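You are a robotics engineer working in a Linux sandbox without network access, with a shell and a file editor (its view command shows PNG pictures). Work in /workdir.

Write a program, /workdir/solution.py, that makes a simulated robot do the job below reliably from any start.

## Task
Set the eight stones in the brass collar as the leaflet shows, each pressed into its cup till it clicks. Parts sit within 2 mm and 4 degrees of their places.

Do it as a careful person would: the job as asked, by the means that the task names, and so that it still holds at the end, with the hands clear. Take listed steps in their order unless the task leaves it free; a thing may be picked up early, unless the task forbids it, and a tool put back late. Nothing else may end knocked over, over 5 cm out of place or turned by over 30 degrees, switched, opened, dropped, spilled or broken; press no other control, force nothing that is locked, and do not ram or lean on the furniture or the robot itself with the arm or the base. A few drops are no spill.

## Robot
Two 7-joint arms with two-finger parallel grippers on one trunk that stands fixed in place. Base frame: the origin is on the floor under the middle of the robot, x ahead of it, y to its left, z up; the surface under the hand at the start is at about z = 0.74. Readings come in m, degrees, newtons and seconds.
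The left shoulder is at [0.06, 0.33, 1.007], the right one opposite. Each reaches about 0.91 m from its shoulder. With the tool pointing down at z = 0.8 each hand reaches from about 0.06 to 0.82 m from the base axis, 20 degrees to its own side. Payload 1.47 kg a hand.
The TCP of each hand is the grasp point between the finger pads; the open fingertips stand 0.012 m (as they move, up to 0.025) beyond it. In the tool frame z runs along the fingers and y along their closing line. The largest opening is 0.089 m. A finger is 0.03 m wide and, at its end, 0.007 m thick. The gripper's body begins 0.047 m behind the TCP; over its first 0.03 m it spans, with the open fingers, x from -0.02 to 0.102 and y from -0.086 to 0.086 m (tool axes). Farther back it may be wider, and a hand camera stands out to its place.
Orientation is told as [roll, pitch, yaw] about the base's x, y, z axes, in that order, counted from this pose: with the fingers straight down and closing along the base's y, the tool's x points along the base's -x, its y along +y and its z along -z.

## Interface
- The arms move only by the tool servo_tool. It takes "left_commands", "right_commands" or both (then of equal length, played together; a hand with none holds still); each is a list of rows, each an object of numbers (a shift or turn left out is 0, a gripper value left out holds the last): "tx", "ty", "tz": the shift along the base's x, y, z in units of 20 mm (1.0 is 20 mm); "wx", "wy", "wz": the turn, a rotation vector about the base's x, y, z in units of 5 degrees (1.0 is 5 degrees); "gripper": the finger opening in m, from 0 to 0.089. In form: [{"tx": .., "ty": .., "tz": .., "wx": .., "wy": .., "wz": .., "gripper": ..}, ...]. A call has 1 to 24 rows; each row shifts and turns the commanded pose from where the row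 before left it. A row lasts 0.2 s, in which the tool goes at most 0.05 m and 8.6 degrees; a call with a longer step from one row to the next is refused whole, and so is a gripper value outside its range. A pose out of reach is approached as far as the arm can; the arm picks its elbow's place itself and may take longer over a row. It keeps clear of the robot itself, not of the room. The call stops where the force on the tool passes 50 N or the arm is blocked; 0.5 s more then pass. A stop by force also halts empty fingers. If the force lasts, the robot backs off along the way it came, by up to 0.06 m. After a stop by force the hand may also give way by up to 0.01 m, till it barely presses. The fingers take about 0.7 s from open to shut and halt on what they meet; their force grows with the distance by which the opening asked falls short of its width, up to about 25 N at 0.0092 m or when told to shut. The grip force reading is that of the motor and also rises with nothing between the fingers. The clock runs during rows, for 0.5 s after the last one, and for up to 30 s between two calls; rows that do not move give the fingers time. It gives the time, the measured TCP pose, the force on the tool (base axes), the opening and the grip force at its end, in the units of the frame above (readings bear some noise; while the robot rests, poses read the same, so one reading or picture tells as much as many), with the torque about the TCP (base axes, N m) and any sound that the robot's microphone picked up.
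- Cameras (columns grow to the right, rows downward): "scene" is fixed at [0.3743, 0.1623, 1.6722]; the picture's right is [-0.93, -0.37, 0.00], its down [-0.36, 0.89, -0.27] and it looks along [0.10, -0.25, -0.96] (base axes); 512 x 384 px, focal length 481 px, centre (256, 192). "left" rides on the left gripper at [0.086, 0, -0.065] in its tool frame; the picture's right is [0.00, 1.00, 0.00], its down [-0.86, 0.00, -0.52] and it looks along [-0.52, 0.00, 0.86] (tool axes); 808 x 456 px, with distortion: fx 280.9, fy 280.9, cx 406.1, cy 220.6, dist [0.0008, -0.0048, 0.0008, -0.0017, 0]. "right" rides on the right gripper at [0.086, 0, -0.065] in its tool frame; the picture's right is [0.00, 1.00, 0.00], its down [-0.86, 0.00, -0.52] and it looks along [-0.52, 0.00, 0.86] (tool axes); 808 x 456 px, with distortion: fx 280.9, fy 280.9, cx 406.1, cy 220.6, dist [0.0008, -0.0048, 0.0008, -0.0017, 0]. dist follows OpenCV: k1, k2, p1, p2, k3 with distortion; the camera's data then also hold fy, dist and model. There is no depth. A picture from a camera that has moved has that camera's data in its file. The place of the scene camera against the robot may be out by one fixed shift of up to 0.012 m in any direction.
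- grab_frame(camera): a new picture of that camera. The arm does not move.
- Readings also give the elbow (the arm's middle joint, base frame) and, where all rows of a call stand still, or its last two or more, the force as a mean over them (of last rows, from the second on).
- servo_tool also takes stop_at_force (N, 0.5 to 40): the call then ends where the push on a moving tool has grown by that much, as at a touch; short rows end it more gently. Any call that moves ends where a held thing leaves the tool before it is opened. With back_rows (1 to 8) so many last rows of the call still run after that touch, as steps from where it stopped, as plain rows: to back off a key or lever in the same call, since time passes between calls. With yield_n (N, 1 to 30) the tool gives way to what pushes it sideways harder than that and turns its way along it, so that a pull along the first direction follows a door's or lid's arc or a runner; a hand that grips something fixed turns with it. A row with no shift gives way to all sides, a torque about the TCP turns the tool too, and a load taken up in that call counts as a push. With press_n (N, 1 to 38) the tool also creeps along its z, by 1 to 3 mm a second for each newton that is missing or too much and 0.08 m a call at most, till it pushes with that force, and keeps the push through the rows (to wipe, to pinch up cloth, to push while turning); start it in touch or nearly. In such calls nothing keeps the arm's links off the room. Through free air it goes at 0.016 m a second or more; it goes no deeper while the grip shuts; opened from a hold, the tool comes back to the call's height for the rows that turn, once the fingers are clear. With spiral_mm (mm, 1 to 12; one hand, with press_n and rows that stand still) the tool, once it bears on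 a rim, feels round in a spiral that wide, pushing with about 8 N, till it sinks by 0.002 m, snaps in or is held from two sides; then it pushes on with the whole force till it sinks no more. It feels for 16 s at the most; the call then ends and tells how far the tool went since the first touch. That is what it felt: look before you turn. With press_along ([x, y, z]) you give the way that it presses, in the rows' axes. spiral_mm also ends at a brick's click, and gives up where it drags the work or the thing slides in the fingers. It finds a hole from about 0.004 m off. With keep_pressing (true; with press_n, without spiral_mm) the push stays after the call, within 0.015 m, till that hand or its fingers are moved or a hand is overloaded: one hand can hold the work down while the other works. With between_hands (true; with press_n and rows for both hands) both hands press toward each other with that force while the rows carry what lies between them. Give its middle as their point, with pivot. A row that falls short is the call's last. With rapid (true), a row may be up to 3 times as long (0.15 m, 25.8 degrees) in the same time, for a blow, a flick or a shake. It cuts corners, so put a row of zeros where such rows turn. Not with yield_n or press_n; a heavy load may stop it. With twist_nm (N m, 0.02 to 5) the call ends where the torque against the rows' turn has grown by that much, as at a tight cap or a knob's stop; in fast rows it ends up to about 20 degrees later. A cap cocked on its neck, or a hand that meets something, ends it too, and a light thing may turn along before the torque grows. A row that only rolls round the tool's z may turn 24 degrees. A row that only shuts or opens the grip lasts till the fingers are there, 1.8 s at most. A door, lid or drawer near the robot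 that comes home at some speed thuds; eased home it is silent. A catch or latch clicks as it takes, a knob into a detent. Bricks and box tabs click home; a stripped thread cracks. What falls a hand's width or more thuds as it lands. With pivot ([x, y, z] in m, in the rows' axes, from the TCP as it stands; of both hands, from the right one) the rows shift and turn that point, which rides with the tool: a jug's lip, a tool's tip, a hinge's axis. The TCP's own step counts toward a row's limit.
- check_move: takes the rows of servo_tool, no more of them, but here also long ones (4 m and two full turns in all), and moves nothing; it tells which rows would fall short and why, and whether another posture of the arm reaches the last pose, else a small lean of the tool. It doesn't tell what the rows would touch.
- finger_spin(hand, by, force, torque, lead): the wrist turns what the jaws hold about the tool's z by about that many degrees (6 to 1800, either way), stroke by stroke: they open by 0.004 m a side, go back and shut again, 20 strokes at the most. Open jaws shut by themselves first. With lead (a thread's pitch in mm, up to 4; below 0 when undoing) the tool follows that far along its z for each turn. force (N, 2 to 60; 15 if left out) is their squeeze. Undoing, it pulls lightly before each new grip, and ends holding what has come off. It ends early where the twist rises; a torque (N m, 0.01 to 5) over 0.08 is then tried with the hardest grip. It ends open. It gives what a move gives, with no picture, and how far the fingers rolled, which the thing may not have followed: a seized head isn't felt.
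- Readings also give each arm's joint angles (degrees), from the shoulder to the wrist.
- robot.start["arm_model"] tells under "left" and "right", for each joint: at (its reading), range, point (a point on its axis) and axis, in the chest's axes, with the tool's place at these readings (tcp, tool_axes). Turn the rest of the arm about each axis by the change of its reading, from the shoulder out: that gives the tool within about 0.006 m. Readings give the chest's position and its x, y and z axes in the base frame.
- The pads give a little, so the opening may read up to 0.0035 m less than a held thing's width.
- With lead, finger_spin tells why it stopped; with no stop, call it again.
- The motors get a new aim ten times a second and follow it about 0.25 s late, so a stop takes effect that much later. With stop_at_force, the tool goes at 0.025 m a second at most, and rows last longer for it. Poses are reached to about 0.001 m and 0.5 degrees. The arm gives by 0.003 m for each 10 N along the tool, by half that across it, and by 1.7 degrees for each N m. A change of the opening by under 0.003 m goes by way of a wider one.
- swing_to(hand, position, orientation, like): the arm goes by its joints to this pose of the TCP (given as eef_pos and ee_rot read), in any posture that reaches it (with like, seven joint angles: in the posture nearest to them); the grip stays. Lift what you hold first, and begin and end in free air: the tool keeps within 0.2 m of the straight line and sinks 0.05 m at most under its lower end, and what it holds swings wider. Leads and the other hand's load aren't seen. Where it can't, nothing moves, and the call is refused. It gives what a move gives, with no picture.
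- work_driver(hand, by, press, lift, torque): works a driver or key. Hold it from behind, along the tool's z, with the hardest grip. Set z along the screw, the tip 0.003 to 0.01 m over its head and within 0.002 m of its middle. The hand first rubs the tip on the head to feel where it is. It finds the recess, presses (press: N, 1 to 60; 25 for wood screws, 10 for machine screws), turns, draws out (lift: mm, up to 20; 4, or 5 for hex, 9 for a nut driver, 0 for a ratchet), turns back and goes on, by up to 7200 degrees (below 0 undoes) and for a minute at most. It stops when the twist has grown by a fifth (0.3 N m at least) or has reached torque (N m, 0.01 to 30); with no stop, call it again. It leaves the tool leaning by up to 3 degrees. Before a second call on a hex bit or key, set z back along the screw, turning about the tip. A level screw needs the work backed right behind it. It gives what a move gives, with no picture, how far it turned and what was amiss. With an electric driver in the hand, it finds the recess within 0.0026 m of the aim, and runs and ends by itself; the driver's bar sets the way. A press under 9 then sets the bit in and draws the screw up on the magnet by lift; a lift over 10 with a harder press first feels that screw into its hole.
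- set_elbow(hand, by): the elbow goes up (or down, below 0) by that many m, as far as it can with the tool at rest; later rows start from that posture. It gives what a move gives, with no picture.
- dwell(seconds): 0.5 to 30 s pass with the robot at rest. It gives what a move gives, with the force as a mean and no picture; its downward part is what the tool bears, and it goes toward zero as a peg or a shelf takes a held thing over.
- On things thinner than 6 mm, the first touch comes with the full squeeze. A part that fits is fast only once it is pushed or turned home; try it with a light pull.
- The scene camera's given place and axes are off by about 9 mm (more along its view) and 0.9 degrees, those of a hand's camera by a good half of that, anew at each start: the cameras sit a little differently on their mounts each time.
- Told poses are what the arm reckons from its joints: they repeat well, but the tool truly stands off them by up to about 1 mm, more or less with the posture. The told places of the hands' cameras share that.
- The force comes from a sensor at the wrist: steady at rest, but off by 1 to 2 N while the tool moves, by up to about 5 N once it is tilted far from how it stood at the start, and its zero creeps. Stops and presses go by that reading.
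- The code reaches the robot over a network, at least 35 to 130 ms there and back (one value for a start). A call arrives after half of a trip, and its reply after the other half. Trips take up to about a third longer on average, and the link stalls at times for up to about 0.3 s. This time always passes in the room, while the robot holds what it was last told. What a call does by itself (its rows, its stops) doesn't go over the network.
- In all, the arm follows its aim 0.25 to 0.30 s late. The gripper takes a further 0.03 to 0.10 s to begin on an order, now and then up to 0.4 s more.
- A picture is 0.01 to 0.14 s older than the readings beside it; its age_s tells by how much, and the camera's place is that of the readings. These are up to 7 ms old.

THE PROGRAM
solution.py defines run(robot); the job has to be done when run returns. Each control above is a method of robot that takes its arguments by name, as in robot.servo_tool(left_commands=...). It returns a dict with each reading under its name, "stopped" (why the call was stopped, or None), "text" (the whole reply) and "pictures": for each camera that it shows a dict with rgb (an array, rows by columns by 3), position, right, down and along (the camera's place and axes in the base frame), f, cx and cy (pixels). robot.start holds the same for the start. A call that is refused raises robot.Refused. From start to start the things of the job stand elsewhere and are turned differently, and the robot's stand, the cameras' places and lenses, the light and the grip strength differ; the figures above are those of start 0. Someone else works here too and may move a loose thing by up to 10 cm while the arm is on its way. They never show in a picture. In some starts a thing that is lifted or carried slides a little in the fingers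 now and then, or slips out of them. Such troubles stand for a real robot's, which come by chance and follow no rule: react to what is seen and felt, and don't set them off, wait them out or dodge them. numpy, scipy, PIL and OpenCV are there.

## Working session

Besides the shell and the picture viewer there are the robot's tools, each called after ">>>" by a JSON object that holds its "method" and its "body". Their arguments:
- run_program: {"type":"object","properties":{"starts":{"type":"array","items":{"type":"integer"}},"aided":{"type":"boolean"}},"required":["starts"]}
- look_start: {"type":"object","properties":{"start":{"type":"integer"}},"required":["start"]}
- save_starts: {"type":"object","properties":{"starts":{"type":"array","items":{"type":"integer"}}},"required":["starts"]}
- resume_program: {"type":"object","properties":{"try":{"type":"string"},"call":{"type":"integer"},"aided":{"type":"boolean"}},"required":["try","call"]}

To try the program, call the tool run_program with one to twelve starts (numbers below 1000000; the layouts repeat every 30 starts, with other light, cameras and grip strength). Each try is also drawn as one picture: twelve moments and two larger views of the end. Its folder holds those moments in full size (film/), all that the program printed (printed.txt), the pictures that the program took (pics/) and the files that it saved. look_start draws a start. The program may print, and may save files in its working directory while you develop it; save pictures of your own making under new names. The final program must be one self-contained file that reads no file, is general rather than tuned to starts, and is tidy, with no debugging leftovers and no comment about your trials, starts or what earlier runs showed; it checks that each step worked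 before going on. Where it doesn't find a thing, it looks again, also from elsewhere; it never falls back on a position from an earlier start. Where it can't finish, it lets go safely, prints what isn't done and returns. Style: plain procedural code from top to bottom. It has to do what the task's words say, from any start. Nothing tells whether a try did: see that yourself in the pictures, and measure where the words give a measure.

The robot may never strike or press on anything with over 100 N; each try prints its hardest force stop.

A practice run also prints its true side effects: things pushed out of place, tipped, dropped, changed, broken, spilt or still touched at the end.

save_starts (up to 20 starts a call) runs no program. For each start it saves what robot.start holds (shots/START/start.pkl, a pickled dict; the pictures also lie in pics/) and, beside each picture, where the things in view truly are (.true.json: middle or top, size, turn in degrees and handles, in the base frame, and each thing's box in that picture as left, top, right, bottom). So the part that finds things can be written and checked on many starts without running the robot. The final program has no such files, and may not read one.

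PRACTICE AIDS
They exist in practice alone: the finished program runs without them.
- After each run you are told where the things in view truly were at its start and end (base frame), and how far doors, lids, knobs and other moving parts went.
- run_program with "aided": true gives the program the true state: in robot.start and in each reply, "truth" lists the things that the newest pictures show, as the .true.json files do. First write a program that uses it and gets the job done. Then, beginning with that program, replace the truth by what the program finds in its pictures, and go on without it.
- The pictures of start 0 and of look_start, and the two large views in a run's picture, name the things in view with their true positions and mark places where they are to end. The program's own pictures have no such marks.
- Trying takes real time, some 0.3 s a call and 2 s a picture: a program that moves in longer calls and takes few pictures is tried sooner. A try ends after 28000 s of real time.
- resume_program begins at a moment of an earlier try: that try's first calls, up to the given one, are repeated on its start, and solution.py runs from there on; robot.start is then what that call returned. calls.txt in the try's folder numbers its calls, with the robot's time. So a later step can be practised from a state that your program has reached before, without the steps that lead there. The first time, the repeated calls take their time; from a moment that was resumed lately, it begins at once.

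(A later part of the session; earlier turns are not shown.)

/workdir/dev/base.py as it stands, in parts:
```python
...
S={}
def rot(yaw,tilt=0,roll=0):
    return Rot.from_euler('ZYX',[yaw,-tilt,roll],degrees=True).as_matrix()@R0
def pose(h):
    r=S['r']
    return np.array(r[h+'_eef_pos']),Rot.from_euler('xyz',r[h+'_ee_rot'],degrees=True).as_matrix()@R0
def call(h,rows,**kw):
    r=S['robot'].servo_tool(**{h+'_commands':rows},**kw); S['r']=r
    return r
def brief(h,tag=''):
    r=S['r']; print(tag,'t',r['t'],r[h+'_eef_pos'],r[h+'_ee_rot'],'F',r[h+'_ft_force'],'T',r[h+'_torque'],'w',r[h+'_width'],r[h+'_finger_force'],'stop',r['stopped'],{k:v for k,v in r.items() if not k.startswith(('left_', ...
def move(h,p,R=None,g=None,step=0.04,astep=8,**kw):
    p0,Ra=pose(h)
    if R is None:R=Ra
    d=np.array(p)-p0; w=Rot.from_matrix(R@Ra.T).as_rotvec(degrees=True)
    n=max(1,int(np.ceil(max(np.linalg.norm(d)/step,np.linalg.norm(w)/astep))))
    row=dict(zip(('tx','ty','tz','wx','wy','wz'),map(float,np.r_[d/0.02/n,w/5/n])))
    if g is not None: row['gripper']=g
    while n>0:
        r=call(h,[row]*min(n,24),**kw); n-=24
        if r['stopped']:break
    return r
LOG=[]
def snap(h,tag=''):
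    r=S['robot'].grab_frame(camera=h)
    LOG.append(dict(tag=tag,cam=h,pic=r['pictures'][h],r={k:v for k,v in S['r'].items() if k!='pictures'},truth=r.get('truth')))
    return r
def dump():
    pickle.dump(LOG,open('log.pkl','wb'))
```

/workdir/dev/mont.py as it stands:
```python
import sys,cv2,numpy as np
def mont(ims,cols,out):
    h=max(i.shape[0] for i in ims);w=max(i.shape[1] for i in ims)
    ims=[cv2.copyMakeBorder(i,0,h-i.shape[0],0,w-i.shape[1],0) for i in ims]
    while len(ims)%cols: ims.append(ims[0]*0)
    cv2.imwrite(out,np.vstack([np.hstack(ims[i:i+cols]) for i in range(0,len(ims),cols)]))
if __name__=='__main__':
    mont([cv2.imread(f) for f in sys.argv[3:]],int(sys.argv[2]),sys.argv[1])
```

View /workdir/dev/a.png

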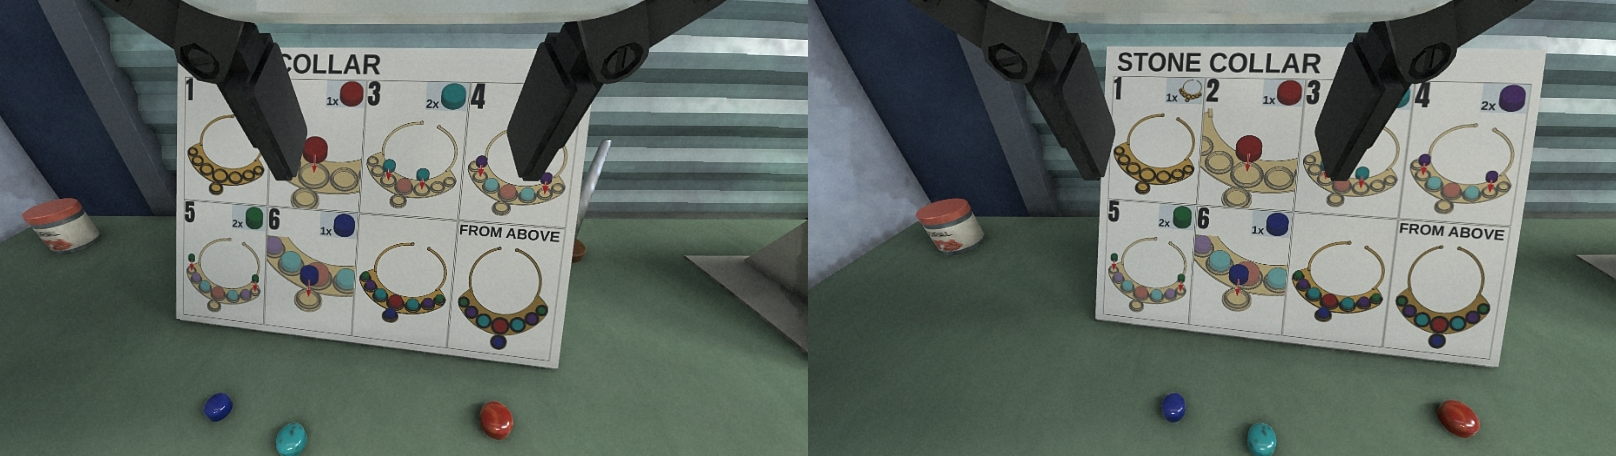

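View /workdir/dev/b.png

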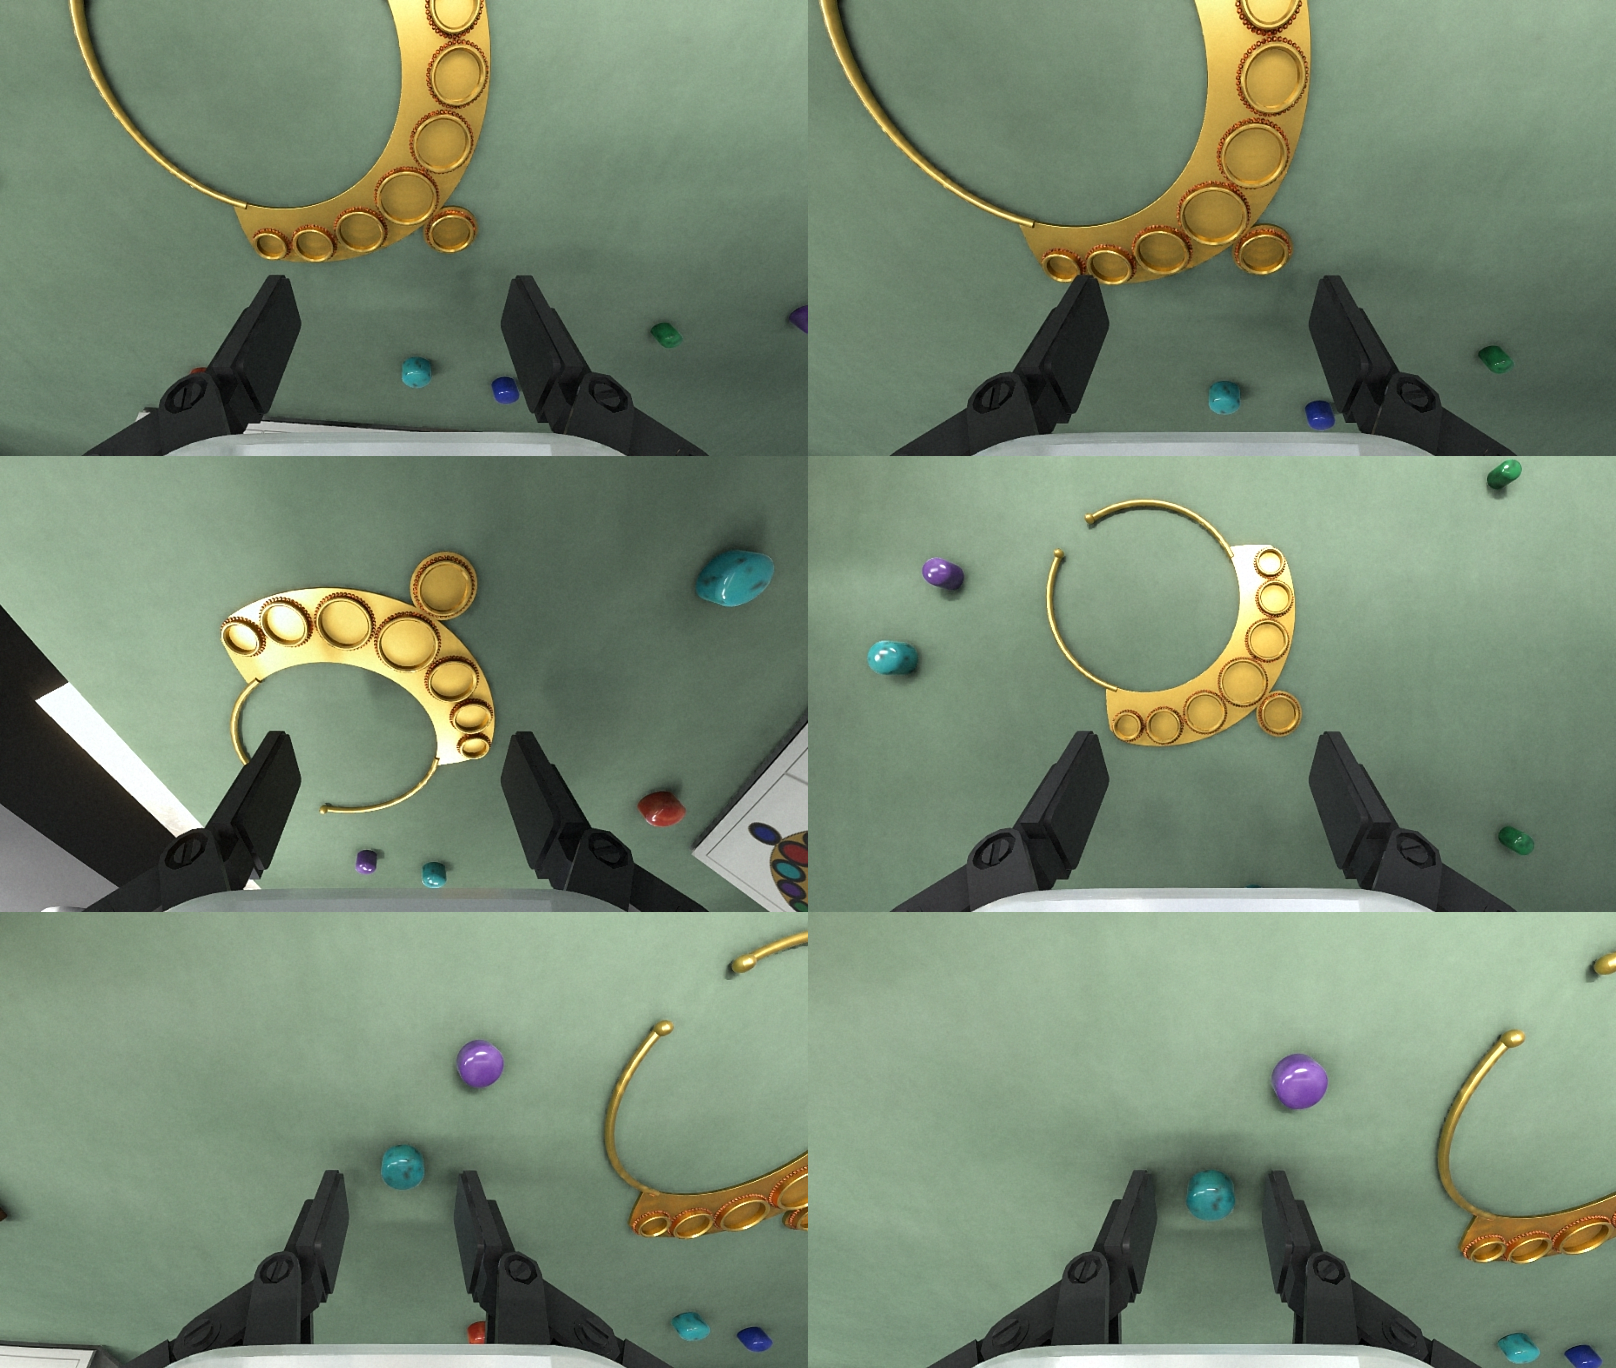

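```bash
cd /workdir; cat > dev/geo.py <<'E'
import numpy as np,cv2,pickle
from scipy.spatial.transform import Rotation as Rot
from mont import mont
def proj(pic,P,cal=np.zeros(6)):
    A=np.array([pic['right'],pic['down'],pic['along']]); u,_,v=np.linalg.svd(A);A=u@v
    q=((np.asarray(P)-pic['position'])@A.T-cal[:3])@Rot.from_rotvec(cal[3:6]).as_matrix()
    x,y=q[...,0]/q[...,2],q[...,1]/q[...,2]
    k1,k2,p1,p2,k3=pic.get('dist',np.zeros(5)); r=x*x+y*y; g=1+r*(k1+r*(k2+r*k3))
    return np.stack([pic['f']*(x*g+2*p1*x*y+p2*(r+2*x*x))+pic['cx'],pic.get('fy',pic['f'])*(y*g+p1*(r+2*y*y)+2*p2*x*y)+pic['cy']],-1)
def rect(pic,c,yaw,z,xr,yr,res,cal=np.zeros(6)):
    X,Y=np.meshgrid(np.arange(xr[0],xr[1],res),np.arange(yr[1],yr[0],-res))
    a=np.radians(yaw)
    P=np.stack([c[0]+X*np.cos(a)-Y*np.sin(a),c[1]+X*np.sin(a)+Y*np.cos(a),X*0+z],-1)
    uv=proj(pic,P,cal).astype(np.float32)
    return cv2.remap(np.ascontiguousarray(pic['rgb'][...,::-1]),uv[...,0],uv[...,1],cv2.INTER_CUBIC)
E
cd dev; python3 -c "
from geo import *
L=pickle.load(open('../runs/004_start0/log.pkl','rb'))
print([(i,l['tag']) for i,l in enumerate(L)])
im=rect(L[10]['pic'],(0.459,-0.058),140,0.742,(-0.09,0.09),(-0.11,0.11),0.0002)
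for x in range(0,900,50): cv2.line(im,(x,0),(x,8),(0,0,0))
z=cv2.resize(L[4]['pic']['rgb'][100:300,200:520,::-1],None,fx=3.5,fy=3.5,interpolation=cv2.INTER_CUBIC)
mont([im,z],2,'a.png')
import pickle
for s in range(30):
    st=pickle.load(open(f'../shots/{s}/start.pkl','rb'))
    for h in ('left','right'):
        p=st['pictures'][h]; R=Rot.from_euler('xyz',st[h+'_ee_rot'],degrees=True).as_matrix()@np.diag([-1,1,-1])
        if s<8:print(s,h,((p['position']-st[h+'_eef_pos'])@R).round(4),(p['along']@R).round(3),(p['right']@R).round(3),p['f'],p['fy'],p['cx'],p['cy'],p['dist'])
"
```

```text
[(0, 'leaf'), (1, 'leaf'), (2, 'collar'), (3, 'collar'), (4, 'collar'), (5, 'collar'), (6, 'collar'), (7, 'collar'), (8, 'collar'), (9, 'top'), (10, 'top'), (11, 'stone'), (12, 'stone'), (13, 'stone'), (14, 'fingers'), (15, 'fingers'), (16, 'fingers'), (17, 'fingers'), (18, 'fingers'), (19, 'fingers'), (20, 'fingers')]
0 left [ 0.0865 -0.0006 -0.064 ] [-0.517  0.     0.856] [-0.001  1.    -0.001] 280.9 280.9 406.1 220.6 [ 0.0008 -0.0048  0.0008 -0.0017  0.    ]
0 right [ 0.0862 -0.0006 -0.0652] [-0.518  0.001  0.856] [-0.001  1.    -0.002] 280.9 280.9 406.1 220.6 [ 0.0008 -0.0048  0.0008 -0.0017  0.    ]
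1 left [ 0.086   0.0006 -0.0637] [-0.518 -0.001  0.855] [0.001 1.    0.002] 280.9 280.9 406.1 220.6 [ 0.0008 -0.0048  0.0008 -0.0017  0.    ]
1 right [ 0.0859  0.0006 -0.065 ] [-0.517 -0.001  0.856] [-0.     1.     0.002] 280.9 280.9 406.1 220.6 [ 0.0008 -0.0048  0.0008 -0.0017  0.    ]
2 left [ 0.0858 -0.0002 -0.0639] [-0.517  0.001  0.856] [ 0.     1.    -0.001] 280.9 280.9 406.1 220.6 [ 0.0008 -0.0048  0.0008 -0.0017  0.    ]
2 right [ 0.0855 -0.0005 -0.0643] [-0.517  0.001  0.856] [-0.001  1.    -0.002] 280.9 280.9 406.1 220.6 [ 0.0008 -0.0048  0.0008 -0.0017  0.    ]
3 left [ 0.0868 -0.0008 -0.0637] [-0.518  0.     0.855] [ 0.  1. -0.] 280.9 280.9 406.1 220.6 [ 0.0008 -0.0048  0.0008 -0.0017  0.    ]
3 right [ 0.0866 -0.0003 -0.0649] [-0.518  0.     0.856] [-0.001  1.    -0.001] 280.9 280.9 406.1 220.6 [ 0.0008 -0.0048  0.0008 -0.0017  0.    ]
4 left [ 0.0869  0.0006 -0.0636] [-0.516 -0.001  0.856] [-0.001  1.     0.   ] 280.9 280.9 406.1 220.6 [ 0.0008 -0.0048  0.0008 -0.0017  0.    ]
4 right [ 0.0867  0.0003 -0.065 ] [-0.517 -0.     0.856] [0. 1. 0.] 280.9 280.9 406.1 220.6 [ 0.0008 -0.0048  0.0008 -0.0017  0.    ]
5 left [ 0.0869 -0.0003 -0.0639] [-0.517 -0.     0.856] [0.001 1.    0.001] 280.9 280.9 406.1 220.6 [ 0.0008 -0.0048  0.0008 -0.0017  0.    ]
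5 right [ 0.087  0.    -0.065] [-0.516 -0.     0.857] [0.001 1.    0.001] 280.9 280.9 406.1 220.6 [ 0.0008 -0.0048  0.0008 -0.0017  0.    ]
6 left [ 0.0858  0.     -0.0636] [-0.517  0.002  0.856] [-0.     1.    -0.002] 280.9 280.9 406.1 220.6 [ 0.0008 -0.0048  0.0008 -0.0017  0.    ]
6 right [ 0.0858 -0.0001 -0.0651] [-0.517  0.001  0.856] [-0.     1.    -0.001] 280.9 280.9 406.1 220.6 [ 0.0008 -0.0048  0.0008 -0.0017  0.    ]
7 left [ 0.0862 -0.0002 -0.0623] [-0.517 -0.     0.856] [0.001 1.    0.001] 280.9 280.9 406.1 220.6 [ 0.0008 -0.0048  0.0008 -0.0017  0.    ]
7 right [ 0.087  -0.0001 -0.0651] [-0.516  0.001  0.857] [0.002 1.    0.   ] 280.9 280.9 406.1 220.6 [ 0.0008 -0.0048  0.0008 -0.0017  0.    ]
```

View /workdir/dev/a.png

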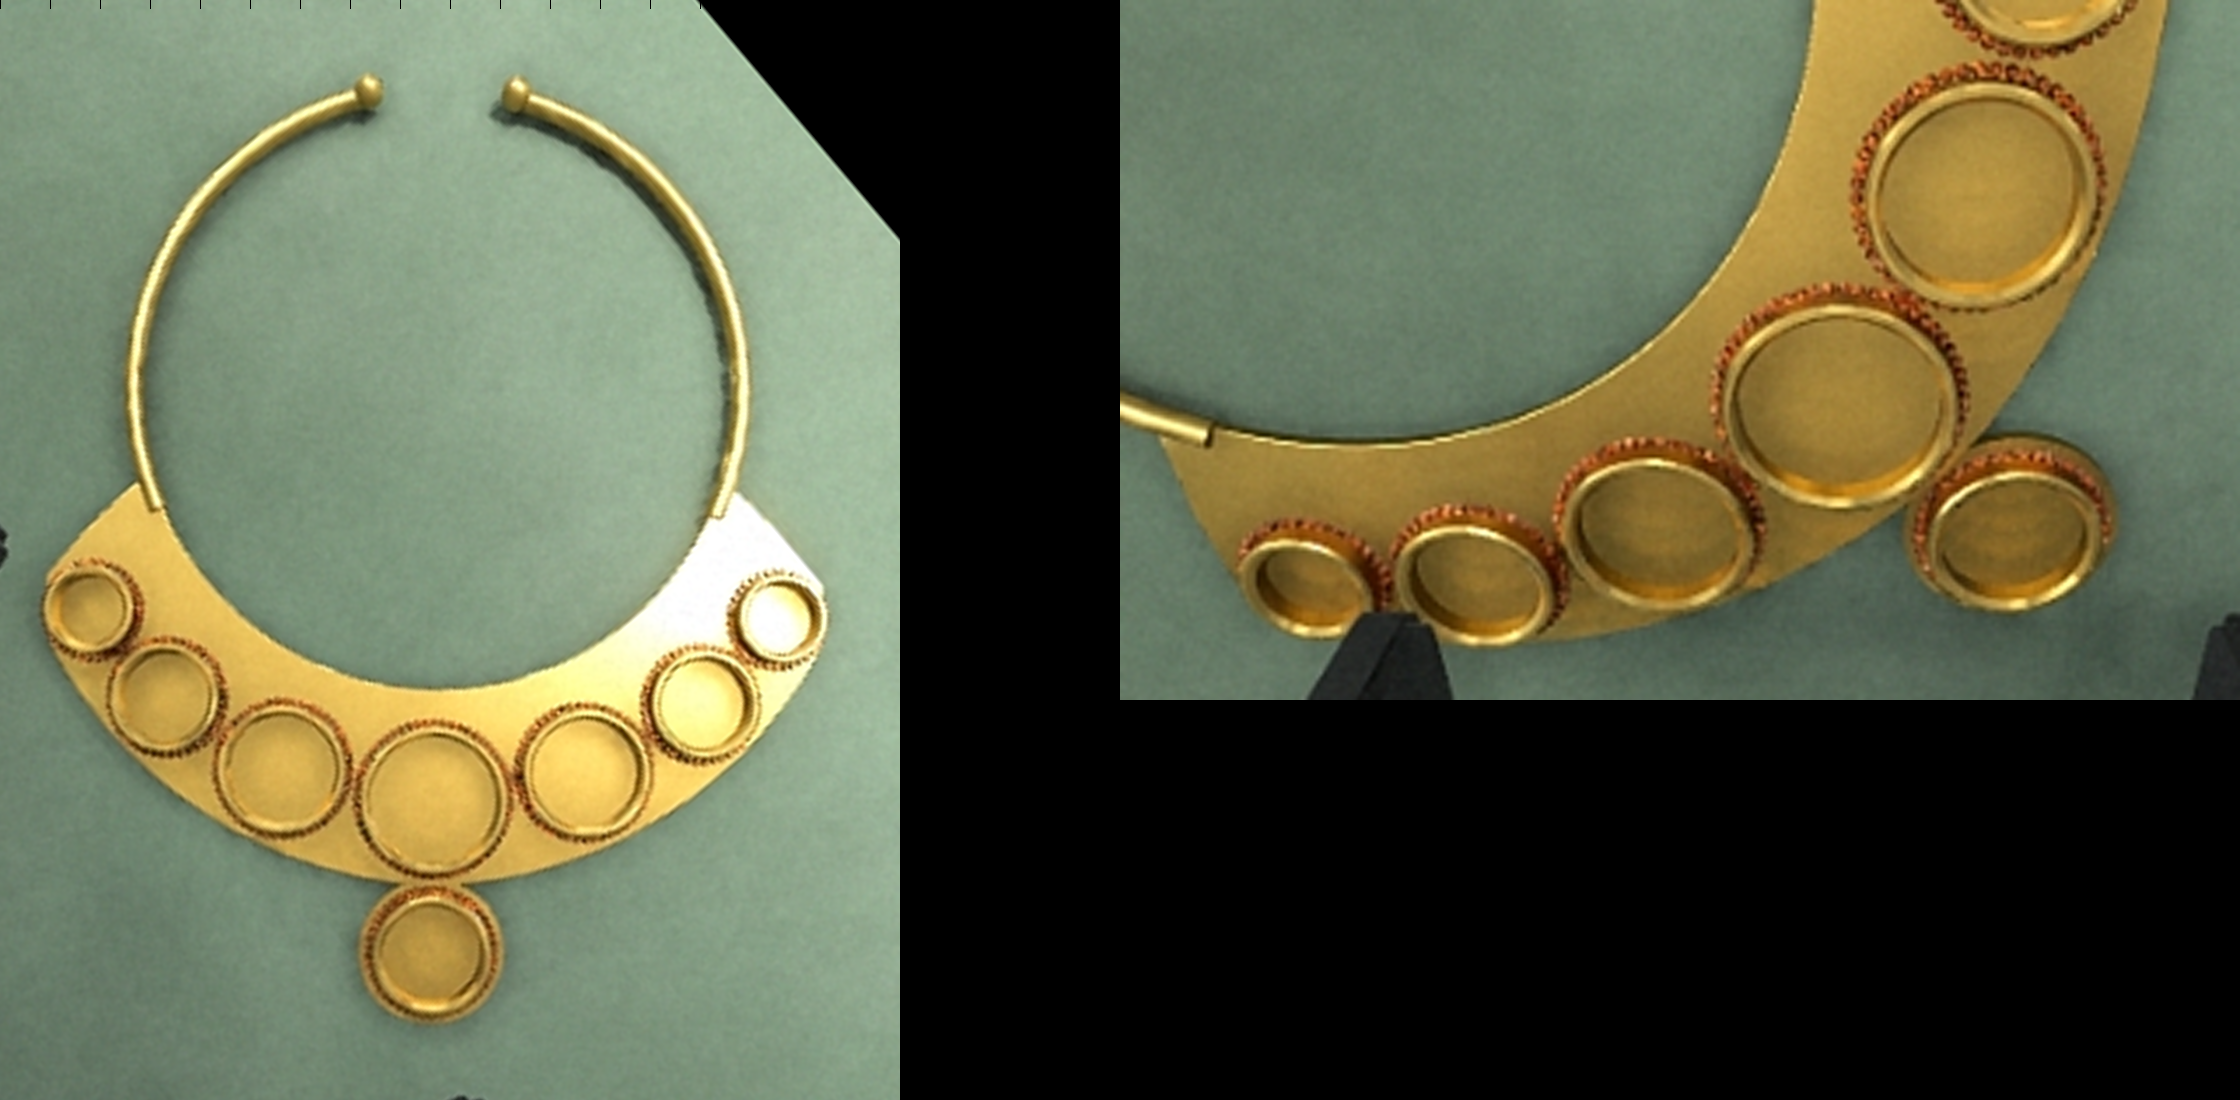

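```bash
cd /workdir/dev; cat > fit1.py <<'E'
from geo import *
from scipy.optimize import least_squares
from scipy.ndimage import map_coordinates,gaussian_filter1d
np.set_printoptions(suppress=True,precision=3,linewidth=170)
L=pickle.load(open('../runs/004_start0/log.pkl','rb'))
for l in L:
    h='right';p=l['pic'];st=l['r'];R=Rot.from_euler('xyz',st[h+'_ee_rot'],degrees=True).as_matrix()@np.diag([-1,1,-1])
    print(((p['position']-st[h+'_eef_pos'])@R)*1000,(p['along']@R)*1000,(p['right']@R)*1000)
im=L[10]['pic']['rgb'].astype(float)
print(im[150,425:440].T)
print(im[228:245,350].T)
print(im[283:296,350].T)
f=lambda im:np.clip(128+400*np.log((im[...,0]+5.)/(im[...,1]+5.)),0,255).astype(np.uint8)
g=lambda im:np.clip(60+150*np.log((im[...,0]+5.)/(im[...,2]+5.)),0,255).astype(np.uint8)
mont([cv2.resize(k(L[i]['pic']['rgb'])[20:320,200:560],None,fx=2,fy=2,interpolation=0) for i in (10,4) for k in (f,g)],2,'a.png')
E
python3 fit1.py
```

```text
[ 86.326  -0.612 -64.453] [-517.815    1.093  855.494] [ -0.279 999.999  -1.396]
[ 86.168  -0.584 -64.989] [-519.145    0.853  854.735] [  -0.329 1000.001   -1.281]
[ 85.86   -0.635 -65.452] [-516.028    1.296  856.617] [  -0.063 1000.006   -1.654]
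[ 86.329  -0.963 -64.897] [-516.892    1.097  856.1  ] [ -0.546 999.999  -1.547]
[ 86.328  -0.65  -64.699] [-517.491    0.302  855.699] [  -0.643 1000.      -0.802]
[ 86.609  -0.513 -65.307] [-518.685    0.512  854.944] [  -0.373 1000.012   -0.952]
[ 86.81   -0.204 -65.053] [-518.114   -0.899  855.308] [  -0.107 1000.046    0.991]
[ 85.845  -0.425 -64.851] [-517.342    1.29   855.802] [   1.172 1000.016   -0.739]
[ 85.789  -0.394 -65.049] [-516.286    0.959  856.404] [  1.484 999.942  -0.193]
[ 86.813  -0.558 -64.82 ] [-517.163    0.99   855.906] [   1.68  1000.018   -0.165]
[ 86.383  -0.758 -65.075] [-517.576    0.684  855.65 ] [   0.282 1000.006   -0.647]
[ 85.969  -0.838 -65.102] [-517.21     0.93   855.814] [  -0.274 1000.019   -1.254]
[ 86.329  -0.626 -64.997] [-517.389    1.592  855.799] [   0.403 1000.008   -1.589]
[ 86.18   -0.985 -64.962] [-517.47     0.95   855.745] [  -0.081 1000.063   -1.273]
[ 85.951  -0.785 -65.203] [-516.951    1.681  856.034] [   0.586 1000.012   -1.559]
[ 86.204  -0.662 -65.099] [-517.205    1.086  855.899] [  -0.636 1000.009   -1.745]
[ 86.103  -0.713 -65.099] [-517.102    1.289  855.899] [   1.009 1000.009   -0.945]
[ 86.112  -0.764 -65.349] [-517.299    1.894  855.796] [   1.036 1000.007   -1.644]
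[ 85.997  -0.394 -65.304] [-516.074    0.423  856.524] [   1.036 1000.032    0.081]
[ 86.111  -0.46  -65.053] [-516.98     0.718  855.914] [  -0.498 1000.028   -1.165]
[ 85.986  -0.614 -64.949] [-517.615    0.205  855.606] [  -0.807 1000.009   -0.544]
[[139. 138. 142. 138. 134. 133. 215. 255. 255. 254. 255. 255. 254. 255. 255.]
 [156. 157. 161. 155. 146. 140. 218. 255. 255. 253. 255. 255. 254. 254. 255.]
 [130. 129. 132. 128. 115.  99. 163. 202. 201. 201. 205. 204. 201. 201. 199.]]
[[117. 114. 114. 114. 111. 113. 110. 179. 237. 235. 236. 231. 232. 232. 230. 230. 227.]
 [139. 138. 136. 135. 130. 128. 113. 164. 204. 196. 196. 192. 194. 193. 190. 190. 189.]
 [116. 114. 113. 113. 109. 104.  72.  97. 117.  97.  93.  90.  92.  90.  88.  89.  90.]]
[[196. 191. 205. 150. 144. 184. 175. 120.  97.  96.  96.  95. 102.]
 [154. 155. 173. 117. 108. 149. 151. 113. 106. 112. 114. 114. 122.]
 [ 68.  73.  95.  45.  38.  80.  89.  70.  81.  93.  97.  97. 104.]]
```

View /workdir/dev/a.png

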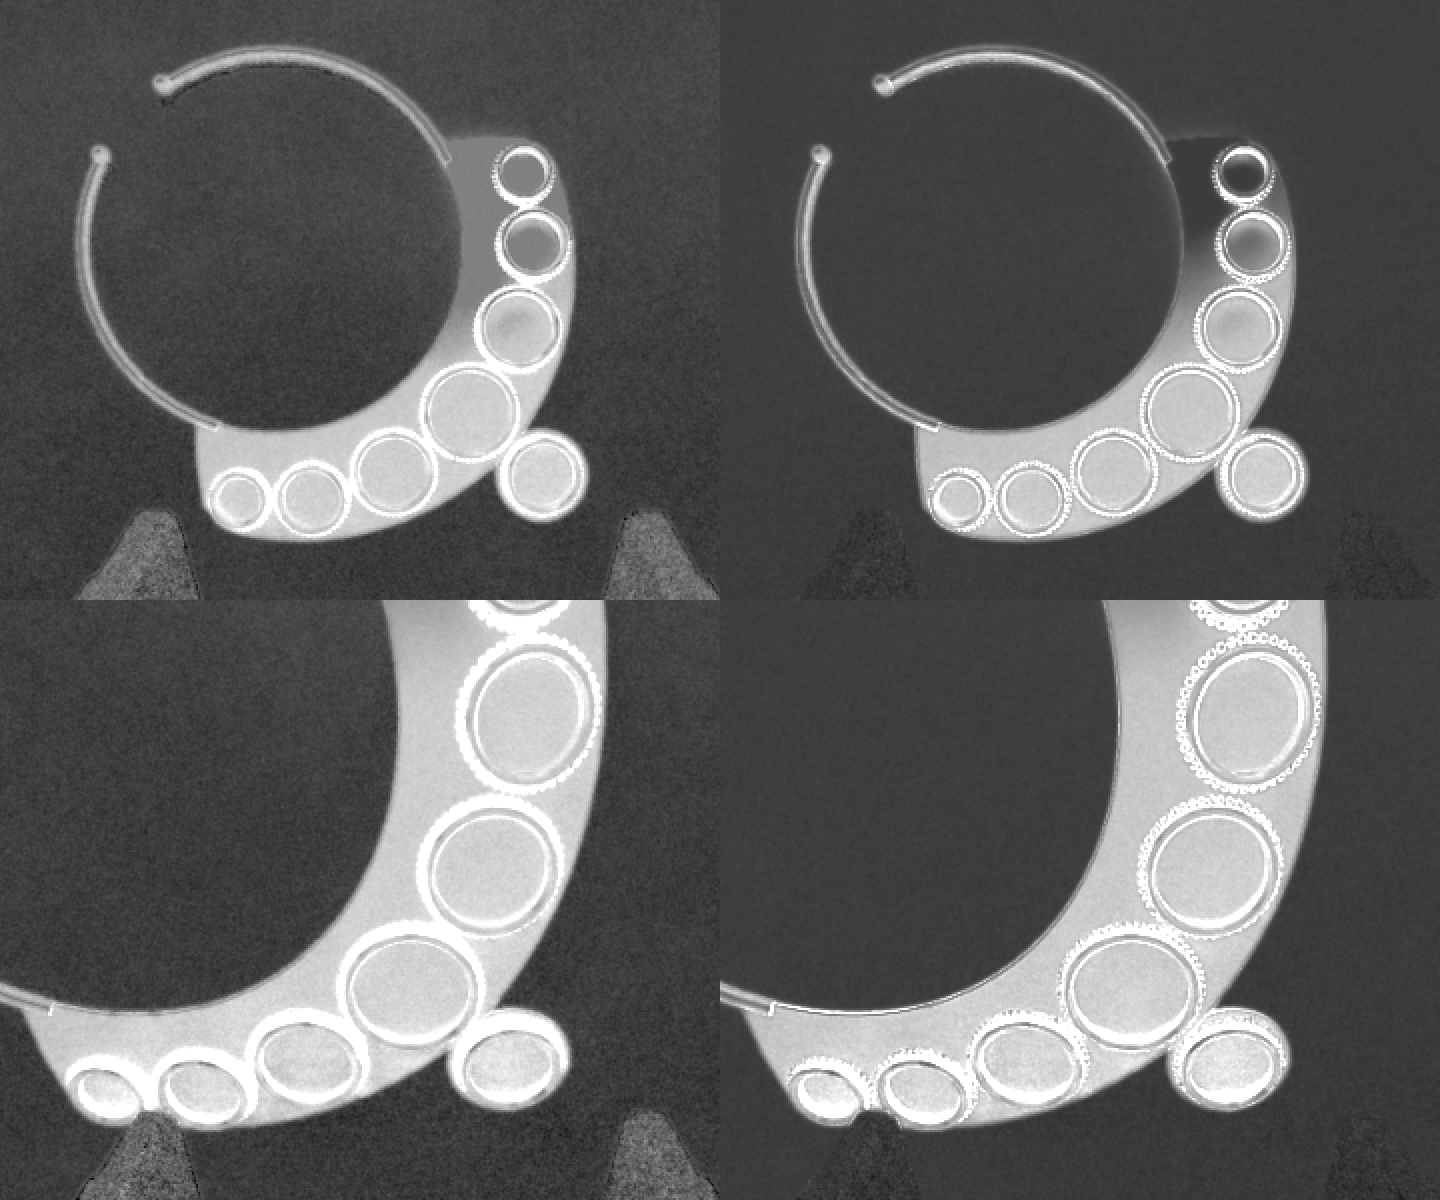

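```bash
cd /workdir/dev; cat > fit2.py <<'E'
from geo import *
import sys
from scipy.optimize import least_squares
from scipy.ndimage import map_coordinates,gaussian_filter1d,gaussian_filter
np.set_printoptions(suppress=True,precision=3,linewidth=170)
L=pickle.load(open('../runs/004_start0/log.pkl','rb'))
V=[L[i]['pic'] for i in (2,3,4,5,6,7,8,9,10)]
names='rin o0 o2 o4 o6 py pr c0 a1 c1 a2 c2 a3 c3 rimoff rimz rw zw zp'.split()
m0=np.array([62,103,-8,0,0,117,15,85,21,85,40,85,56,85,1.2,5.5,62,2,2.])
def model(m):
    d=dict(zip(names,m));out=[]
    def arc(r,th,z,cx=0,cy=0): return np.stack([cx+r*np.sin(th),cy-r*np.cos(th),z+0*th],-1)
    th=np.radians(np.linspace(60,-60,60)); out.append((arc(d['rin'],th,d['zp']),'e'))
    for s in(np.linspace(-55,-12,25),np.linspace(12,55,25)):
        th=np.radians(s); out.append((arc(d['o0']+d['o2']*th**2+d['o4']*th**4,th,d['zp']),'e'))
    out.append((arc(d['pr'],np.radians(np.linspace(-130,130,24)),d['zp'],0,-d['py']),'e'))
    for a,c,r in [(0,d['c0'],13),(0,d['py'],10)]+[(s*d[f'a{i}'],d[f'c{i}'],13-2*i) for i in(1,2,3) for s in(1,-1)]:
        a=np.radians(a);out.append((arc(r+d['rimoff'],np.linspace(0,2*np.pi,30),d['rimz'],c*np.sin(a),-c*np.cos(a)),'r'))
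    for s in(np.linspace(-160,-75,25),np.linspace(75,160,25)): out.append((arc(d['rw'],np.radians(s),d['zw']),'w'))
    P=np.vstack([o[0] for o in out]);T=np.vstack([np.gradient(o[0],axis=0,edge_order=2) for o in out]);K=np.concatenate([[o[1]]*len(o[0]) for o in out])
    N=np.stack([T[:,1],-T[:,0],0*T[:,0]],-1);N/=np.linalg.norm(N,axis=1)[:,None]
    return P/1000,N,K
def world(P,q):
    return P@Rot.from_euler('z',q[2]).as_matrix().T+[q[0],q[1],0.74]
def meas(pic,q,cal,m,W):
    P,N,K=model(m);T=np.stack([-N[:,1],N[:,0],N[:,2]],-1)
    u=proj(pic,world(P,q),cal);t=proj(pic,world(P+T*1e-4,q),cal)-u;n=np.stack([t[:,1],-t[:,0]],-1);n/=np.linalg.norm(n,axis=1)[:,None]
    sc=((proj(pic,world(P+N*1e-3,q),cal)-u)*n).sum(1); n*=np.sign(sc)[:,None];sc=abs(sc)
    im=pic['rgb'].astype(float);s=np.arange(-W-4,W+4.01,.25);U=u[:,None]+n[:,None]*s[None,:,None]
    c=[map_coordinates(im[...,k],[U[...,1],U[...,0]],order=1,cval=np.nan) for k in range(3)]
    e=c[0]-0.82*c[1]
    se=-gaussian_filter1d(e,3,order=1,axis=1)*4
    sat=np.log((c[0]+5)/(c[2]+5)); sr=gaussian_filter1d(sat,5,order=2,axis=1,truncate=6)*16*100
    sw=np.array([-gaussian_filter1d(np.clip(np.log((c[0][i]+5)/(c[1][i]+5)),-.15,0.0),max(4*sc[i]*1.8,1),order=2,truncate=6,mode='nearest')*1e5 for i in range(len(e))])
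    sco=np.where((K=='e')[:,None],se,np.where((K=='r')[:,None],sr,sw*0)); ok=np.isfinite(sco).all(1)&(np.nanmin(np.nan_to_num(c[1][:,-4:]),1)>55)
    sco=np.nan_to_num(sco);sco[:,abs(s)>W]=0
    j=sco.argmax(1);ok&=(sco.max(1)>4)&(abs(s[j])<W)
    if W>3: ok&=K=='e'
    return ok,u+n*s[j][:,None],n
a=np.radians(140)
x=np.r_[0.459-np.sin(a)*0.034,-0.058+np.cos(a)*0.034,a,np.zeros(6),m0,np.zeros(3*len(V))]
sig=np.r_[1,1,1,[.005]*3,[.01]*3,[5]*len(m0),[.0003]*3*len(V)];sig[9+names.index('zp')]=.01;x0=x.copy()
def un(x,i): 
    c=x[3:9].copy();c[:3]+=x[9+len(m0)+3*i:][:3];return x[:3],c,x[9:9+len(m0)]
for W in (14,8,5,3,3,2,2,1.5):
    M=[meas(p,*un(x,i),W) for i,p in enumerate(V)]
    def f(x):
        P=world(model(un(x,0)[2])[0],x[:3])
        return np.concatenate([((proj(p,P,un(x,i)[1])-M[i][1])*M[i][2]).sum(1)[M[i][0]] for i,p in enumerate(V)]+[(x-x0)/sig])
    r=least_squares(f,x,loss='soft_l1',f_scale=.4,x_scale=np.minimum(sig,1)*.1);x=r.x
    print(W,len(r.fun),np.median(abs(r.fun)),x[:2]*1000,np.degrees(x[2]),x[3:6]*1000,np.degrees(x[6:9]))
print(dict(zip(names,x[9:].round(2).tolist())));print(x[9+len(m0):].reshape(-1,3)*1000)
ims=[]
for i in (2,8,4,6):
    im=cv2.resize(V[i]['rgb'][...,::-1],None,fx=3,fy=3,interpolation=cv2.INTER_CUBIC)
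    q,c,m=un(x,i)
    for u in proj(V[i],world(model(m)[0],q),c): cv2.circle(im,tuple(np.round(u*3+1).astype(int)),1,(255,0,0),-1)
    ims.append(im[100:950,700:1700])
mont(ims,2,'a.png')
E
python3 fit2.py
```

```text
14 1221 0.1811127421730978 [437.316 -83.732] 139.15026133268594 [ 2.262  1.    -9.733] [0.363 0.014 0.088]
8 1255 0.14658950107998048 [437.065 -84.093] 139.1893040152812 [ 2.05   1.079 -9.889] [0.395 0.095 0.032]
5 1253 0.2077219192899729 [437.006 -84.109] 139.17336539467348 [  1.998   1.068 -10.059] [0.387 0.108 0.06 ]
3 3045 0.19564404791925338 [437.639 -83.69 ] 139.3451142041078 [ 1.83   0.968 -8.48 ] [ 0.408  0.181 -0.058]
3 3175 0.20653407591957795 [437.381 -83.726] 139.25785500190236 [ 1.822  0.603 -9.053] [0.275 0.185 0.009]
2 3121 0.24109188575091736 [437.293 -83.82 ] 139.23762020224933 [ 1.854  0.581 -9.258] [0.255 0.168 0.024]
2 3118 0.24671073869151067 [437.26  -83.838] 139.2312601360049 [ 1.869  0.568 -9.289] [0.25  0.162 0.031]
1.5 3064 0.24413593064682415 [437.189 -83.893] 139.21256549619503 [ 1.843  0.534 -9.458] [0.232 0.17  0.048]
{'rin': 63.05, 'o0': 103.64, 'o2': -8.92, 'o4': 2.6, 'o6': -0.0, 'py': 118.13, 'pr': 15.21, 'c0': 85.97, 'a1': 21.56, 'c1': 85.96, 'a2': 40.54, 'c2': 85.99, 'a3': 56.56, 'c3': 86.02, 'rimoff': 1.39, 'rimz': 5.06, 'rw': 62.0, 'zw': 2.0, 'zp': 2.0}
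[[-0.015  0.038 -0.435]
 [ 0.283  0.352 -0.719]
 [ 0.239  0.621 -0.549]
 [-0.24  -0.136 -0.314]
 [ 0.002 -0.134  0.109]
 [-0.196 -0.147  0.03 ]
 [-0.001 -0.108  0.507]
 [-0.078  0.316  0.475]
 [ 0.097 -0.026  0.341]]
```

View /workdir/dev/a.png

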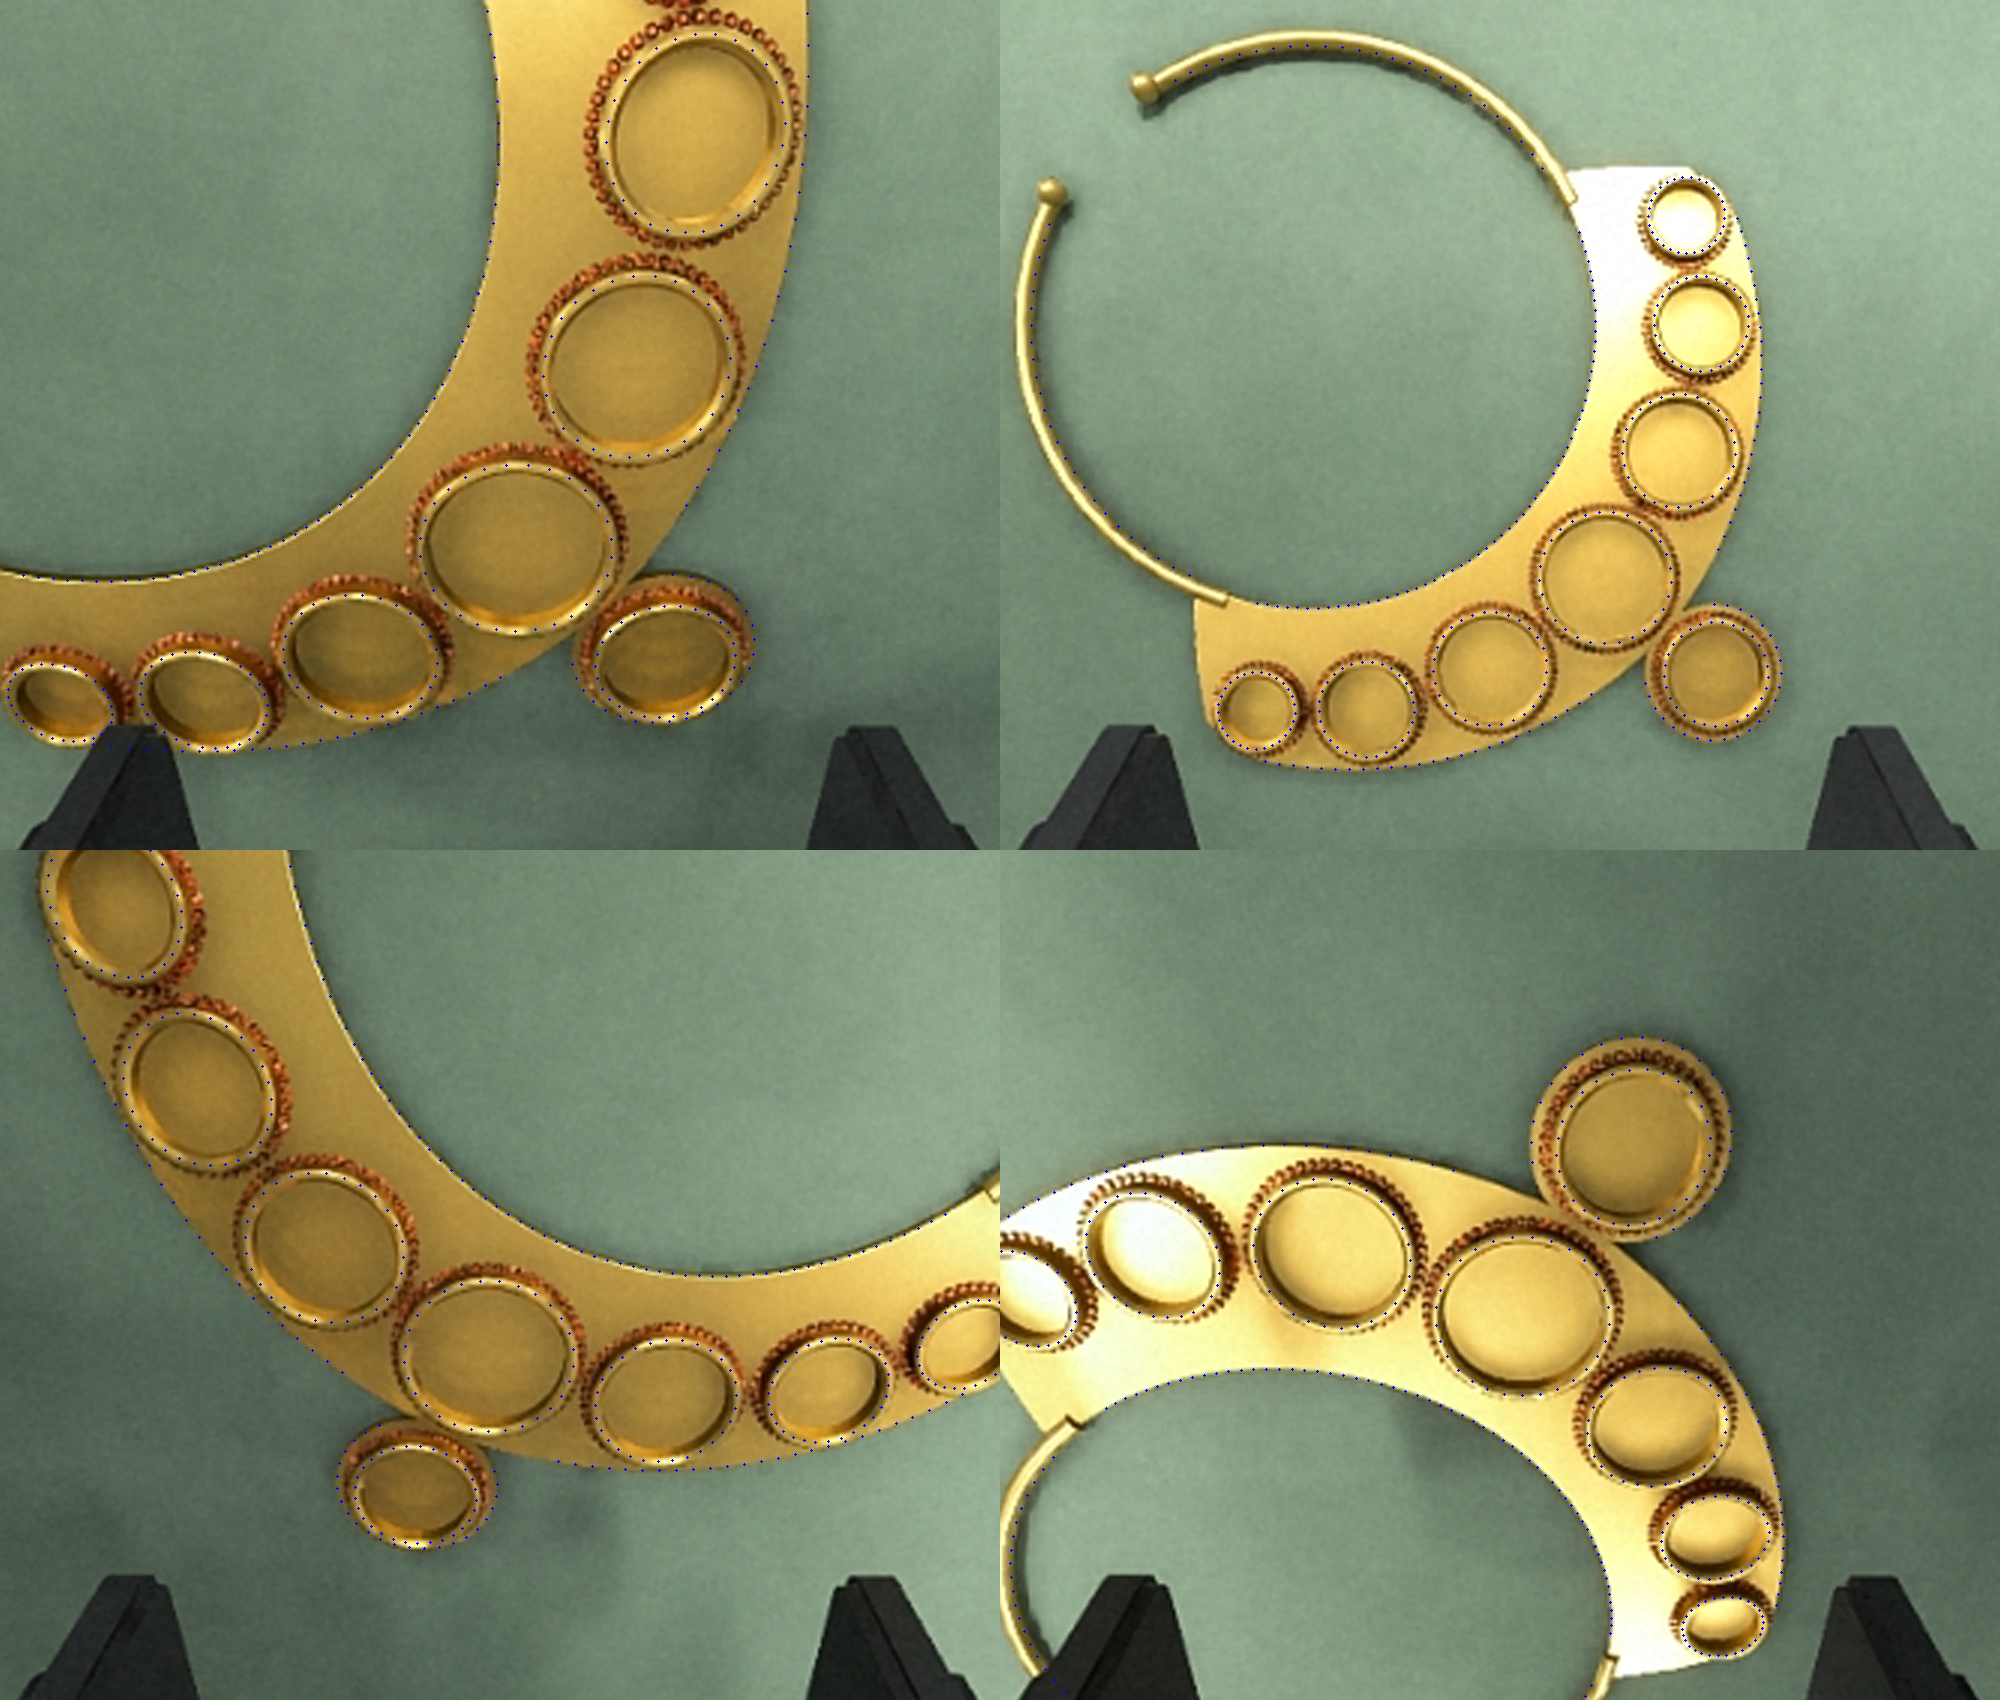

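```bash
cd /workdir; python3 - <<'E'
s=open('dev/base.py').read()
s=s.replace("    p0,Ra=pose(h)\n","    p0,Ra=S.get(h) or pose(h)\n")
s=s.replace("        if r['stopped']:break\n","        if r['stopped']:break\n    S[h]=None if r['stopped'] else (np.array(p,float),R)\n")
s=s.replace("not k.startswith(('left_','right_','chest'))","not k.startswith(('left_','right_','chest','right joints','left joints'))")
open('dev/base.py','w').write(s)
E
cat dev/base.py > solution.py; cat >> solution.py <<'E'
def cup(a,r=0.086):
    a=np.radians(139.25+a); return np.array([0.4372+r*np.sin(a),-0.0839-r*np.cos(a),0])
def pick(h,p,w,yaw=0,z=0.7705):
    move(h,[*p,0.80],rot(yaw),g=w+0.02)
    move(h,[*p,z],rot(yaw),step=0.01);brief(h,'down');snap(h,'pre')
    call(h,[{'gripper':w+0.004}]);call(h,[{'gripper':0}]);brief(h,'shut');snap(h,'shut')
    move(h,[*p,0.80],rot(yaw),step=0.01);brief(h,'up');snap(h,'up')
def run(robot):
    S['robot']=robot;S['r']=robot.start
    move('left',[0.35,0.35,1.0],rot(0))
    h='right'
    move(h,[0.6,-0.179,0.85],rot(0))
    pick(h,(0.656,-0.179),0.026)
    c=cup(0)
    move(h,c+[0,0,0.80]);move(h,c+[0,0,0.78],step=.01);brief(h,'hover');snap(h,'hover')
    for z in np.arange(0.778,0.762,-0.001):
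        r=move(h,c+[0,0,z]);brief(h,f'{z:.4f}')
        if r['right_ft_force'][2]>30:break
    snap(h,'pressed')
    move(h,c+[0,0,0.772]);brief(h)
    move(h,c+[0,0,0.774]);brief(h)
    move(h,c+[0,0,0.772]);brief(h)
    call(h,[{'gripper':0.036}]);move(h,c+[0,0,0.80]);print(snap(h,'after')['truth'])
    # second: 1.5 mm off
    pick(h,(0.479,-0.248),0.022)
    c=cup(21.56)+[0,0.0015,0]; R=rot(139.25+21.56-180)
    move(h,c+[0,0,0.80],R);move(h,c+[0,0,0.78],step=.01);brief(h,'hover');snap(h,'hover')
    for z in np.arange(0.778,0.766,-0.001):
        r=move(h,c+[0,0,z]);brief(h,f'{z:.4f}')
        if r['right_ft_force'][2]>8:break
    snap(h,'pressed')
    r=call(h,[{}]*4,press_n=20,spiral_mm=3);brief(h,'spiral');S[h]=None;snap(h,'spiral')
    call(h,[{'gripper':0.032}]);move(h,c+[0,0,0.80]);print(snap(h,'after')['truth'])
    for i in range(8):
        move(h,c+[0.0002*i,0,0.80]);brief(h);print(snap(h)['pictures'][h]['position'])
    dump()
E
```

```text
(no output)
```

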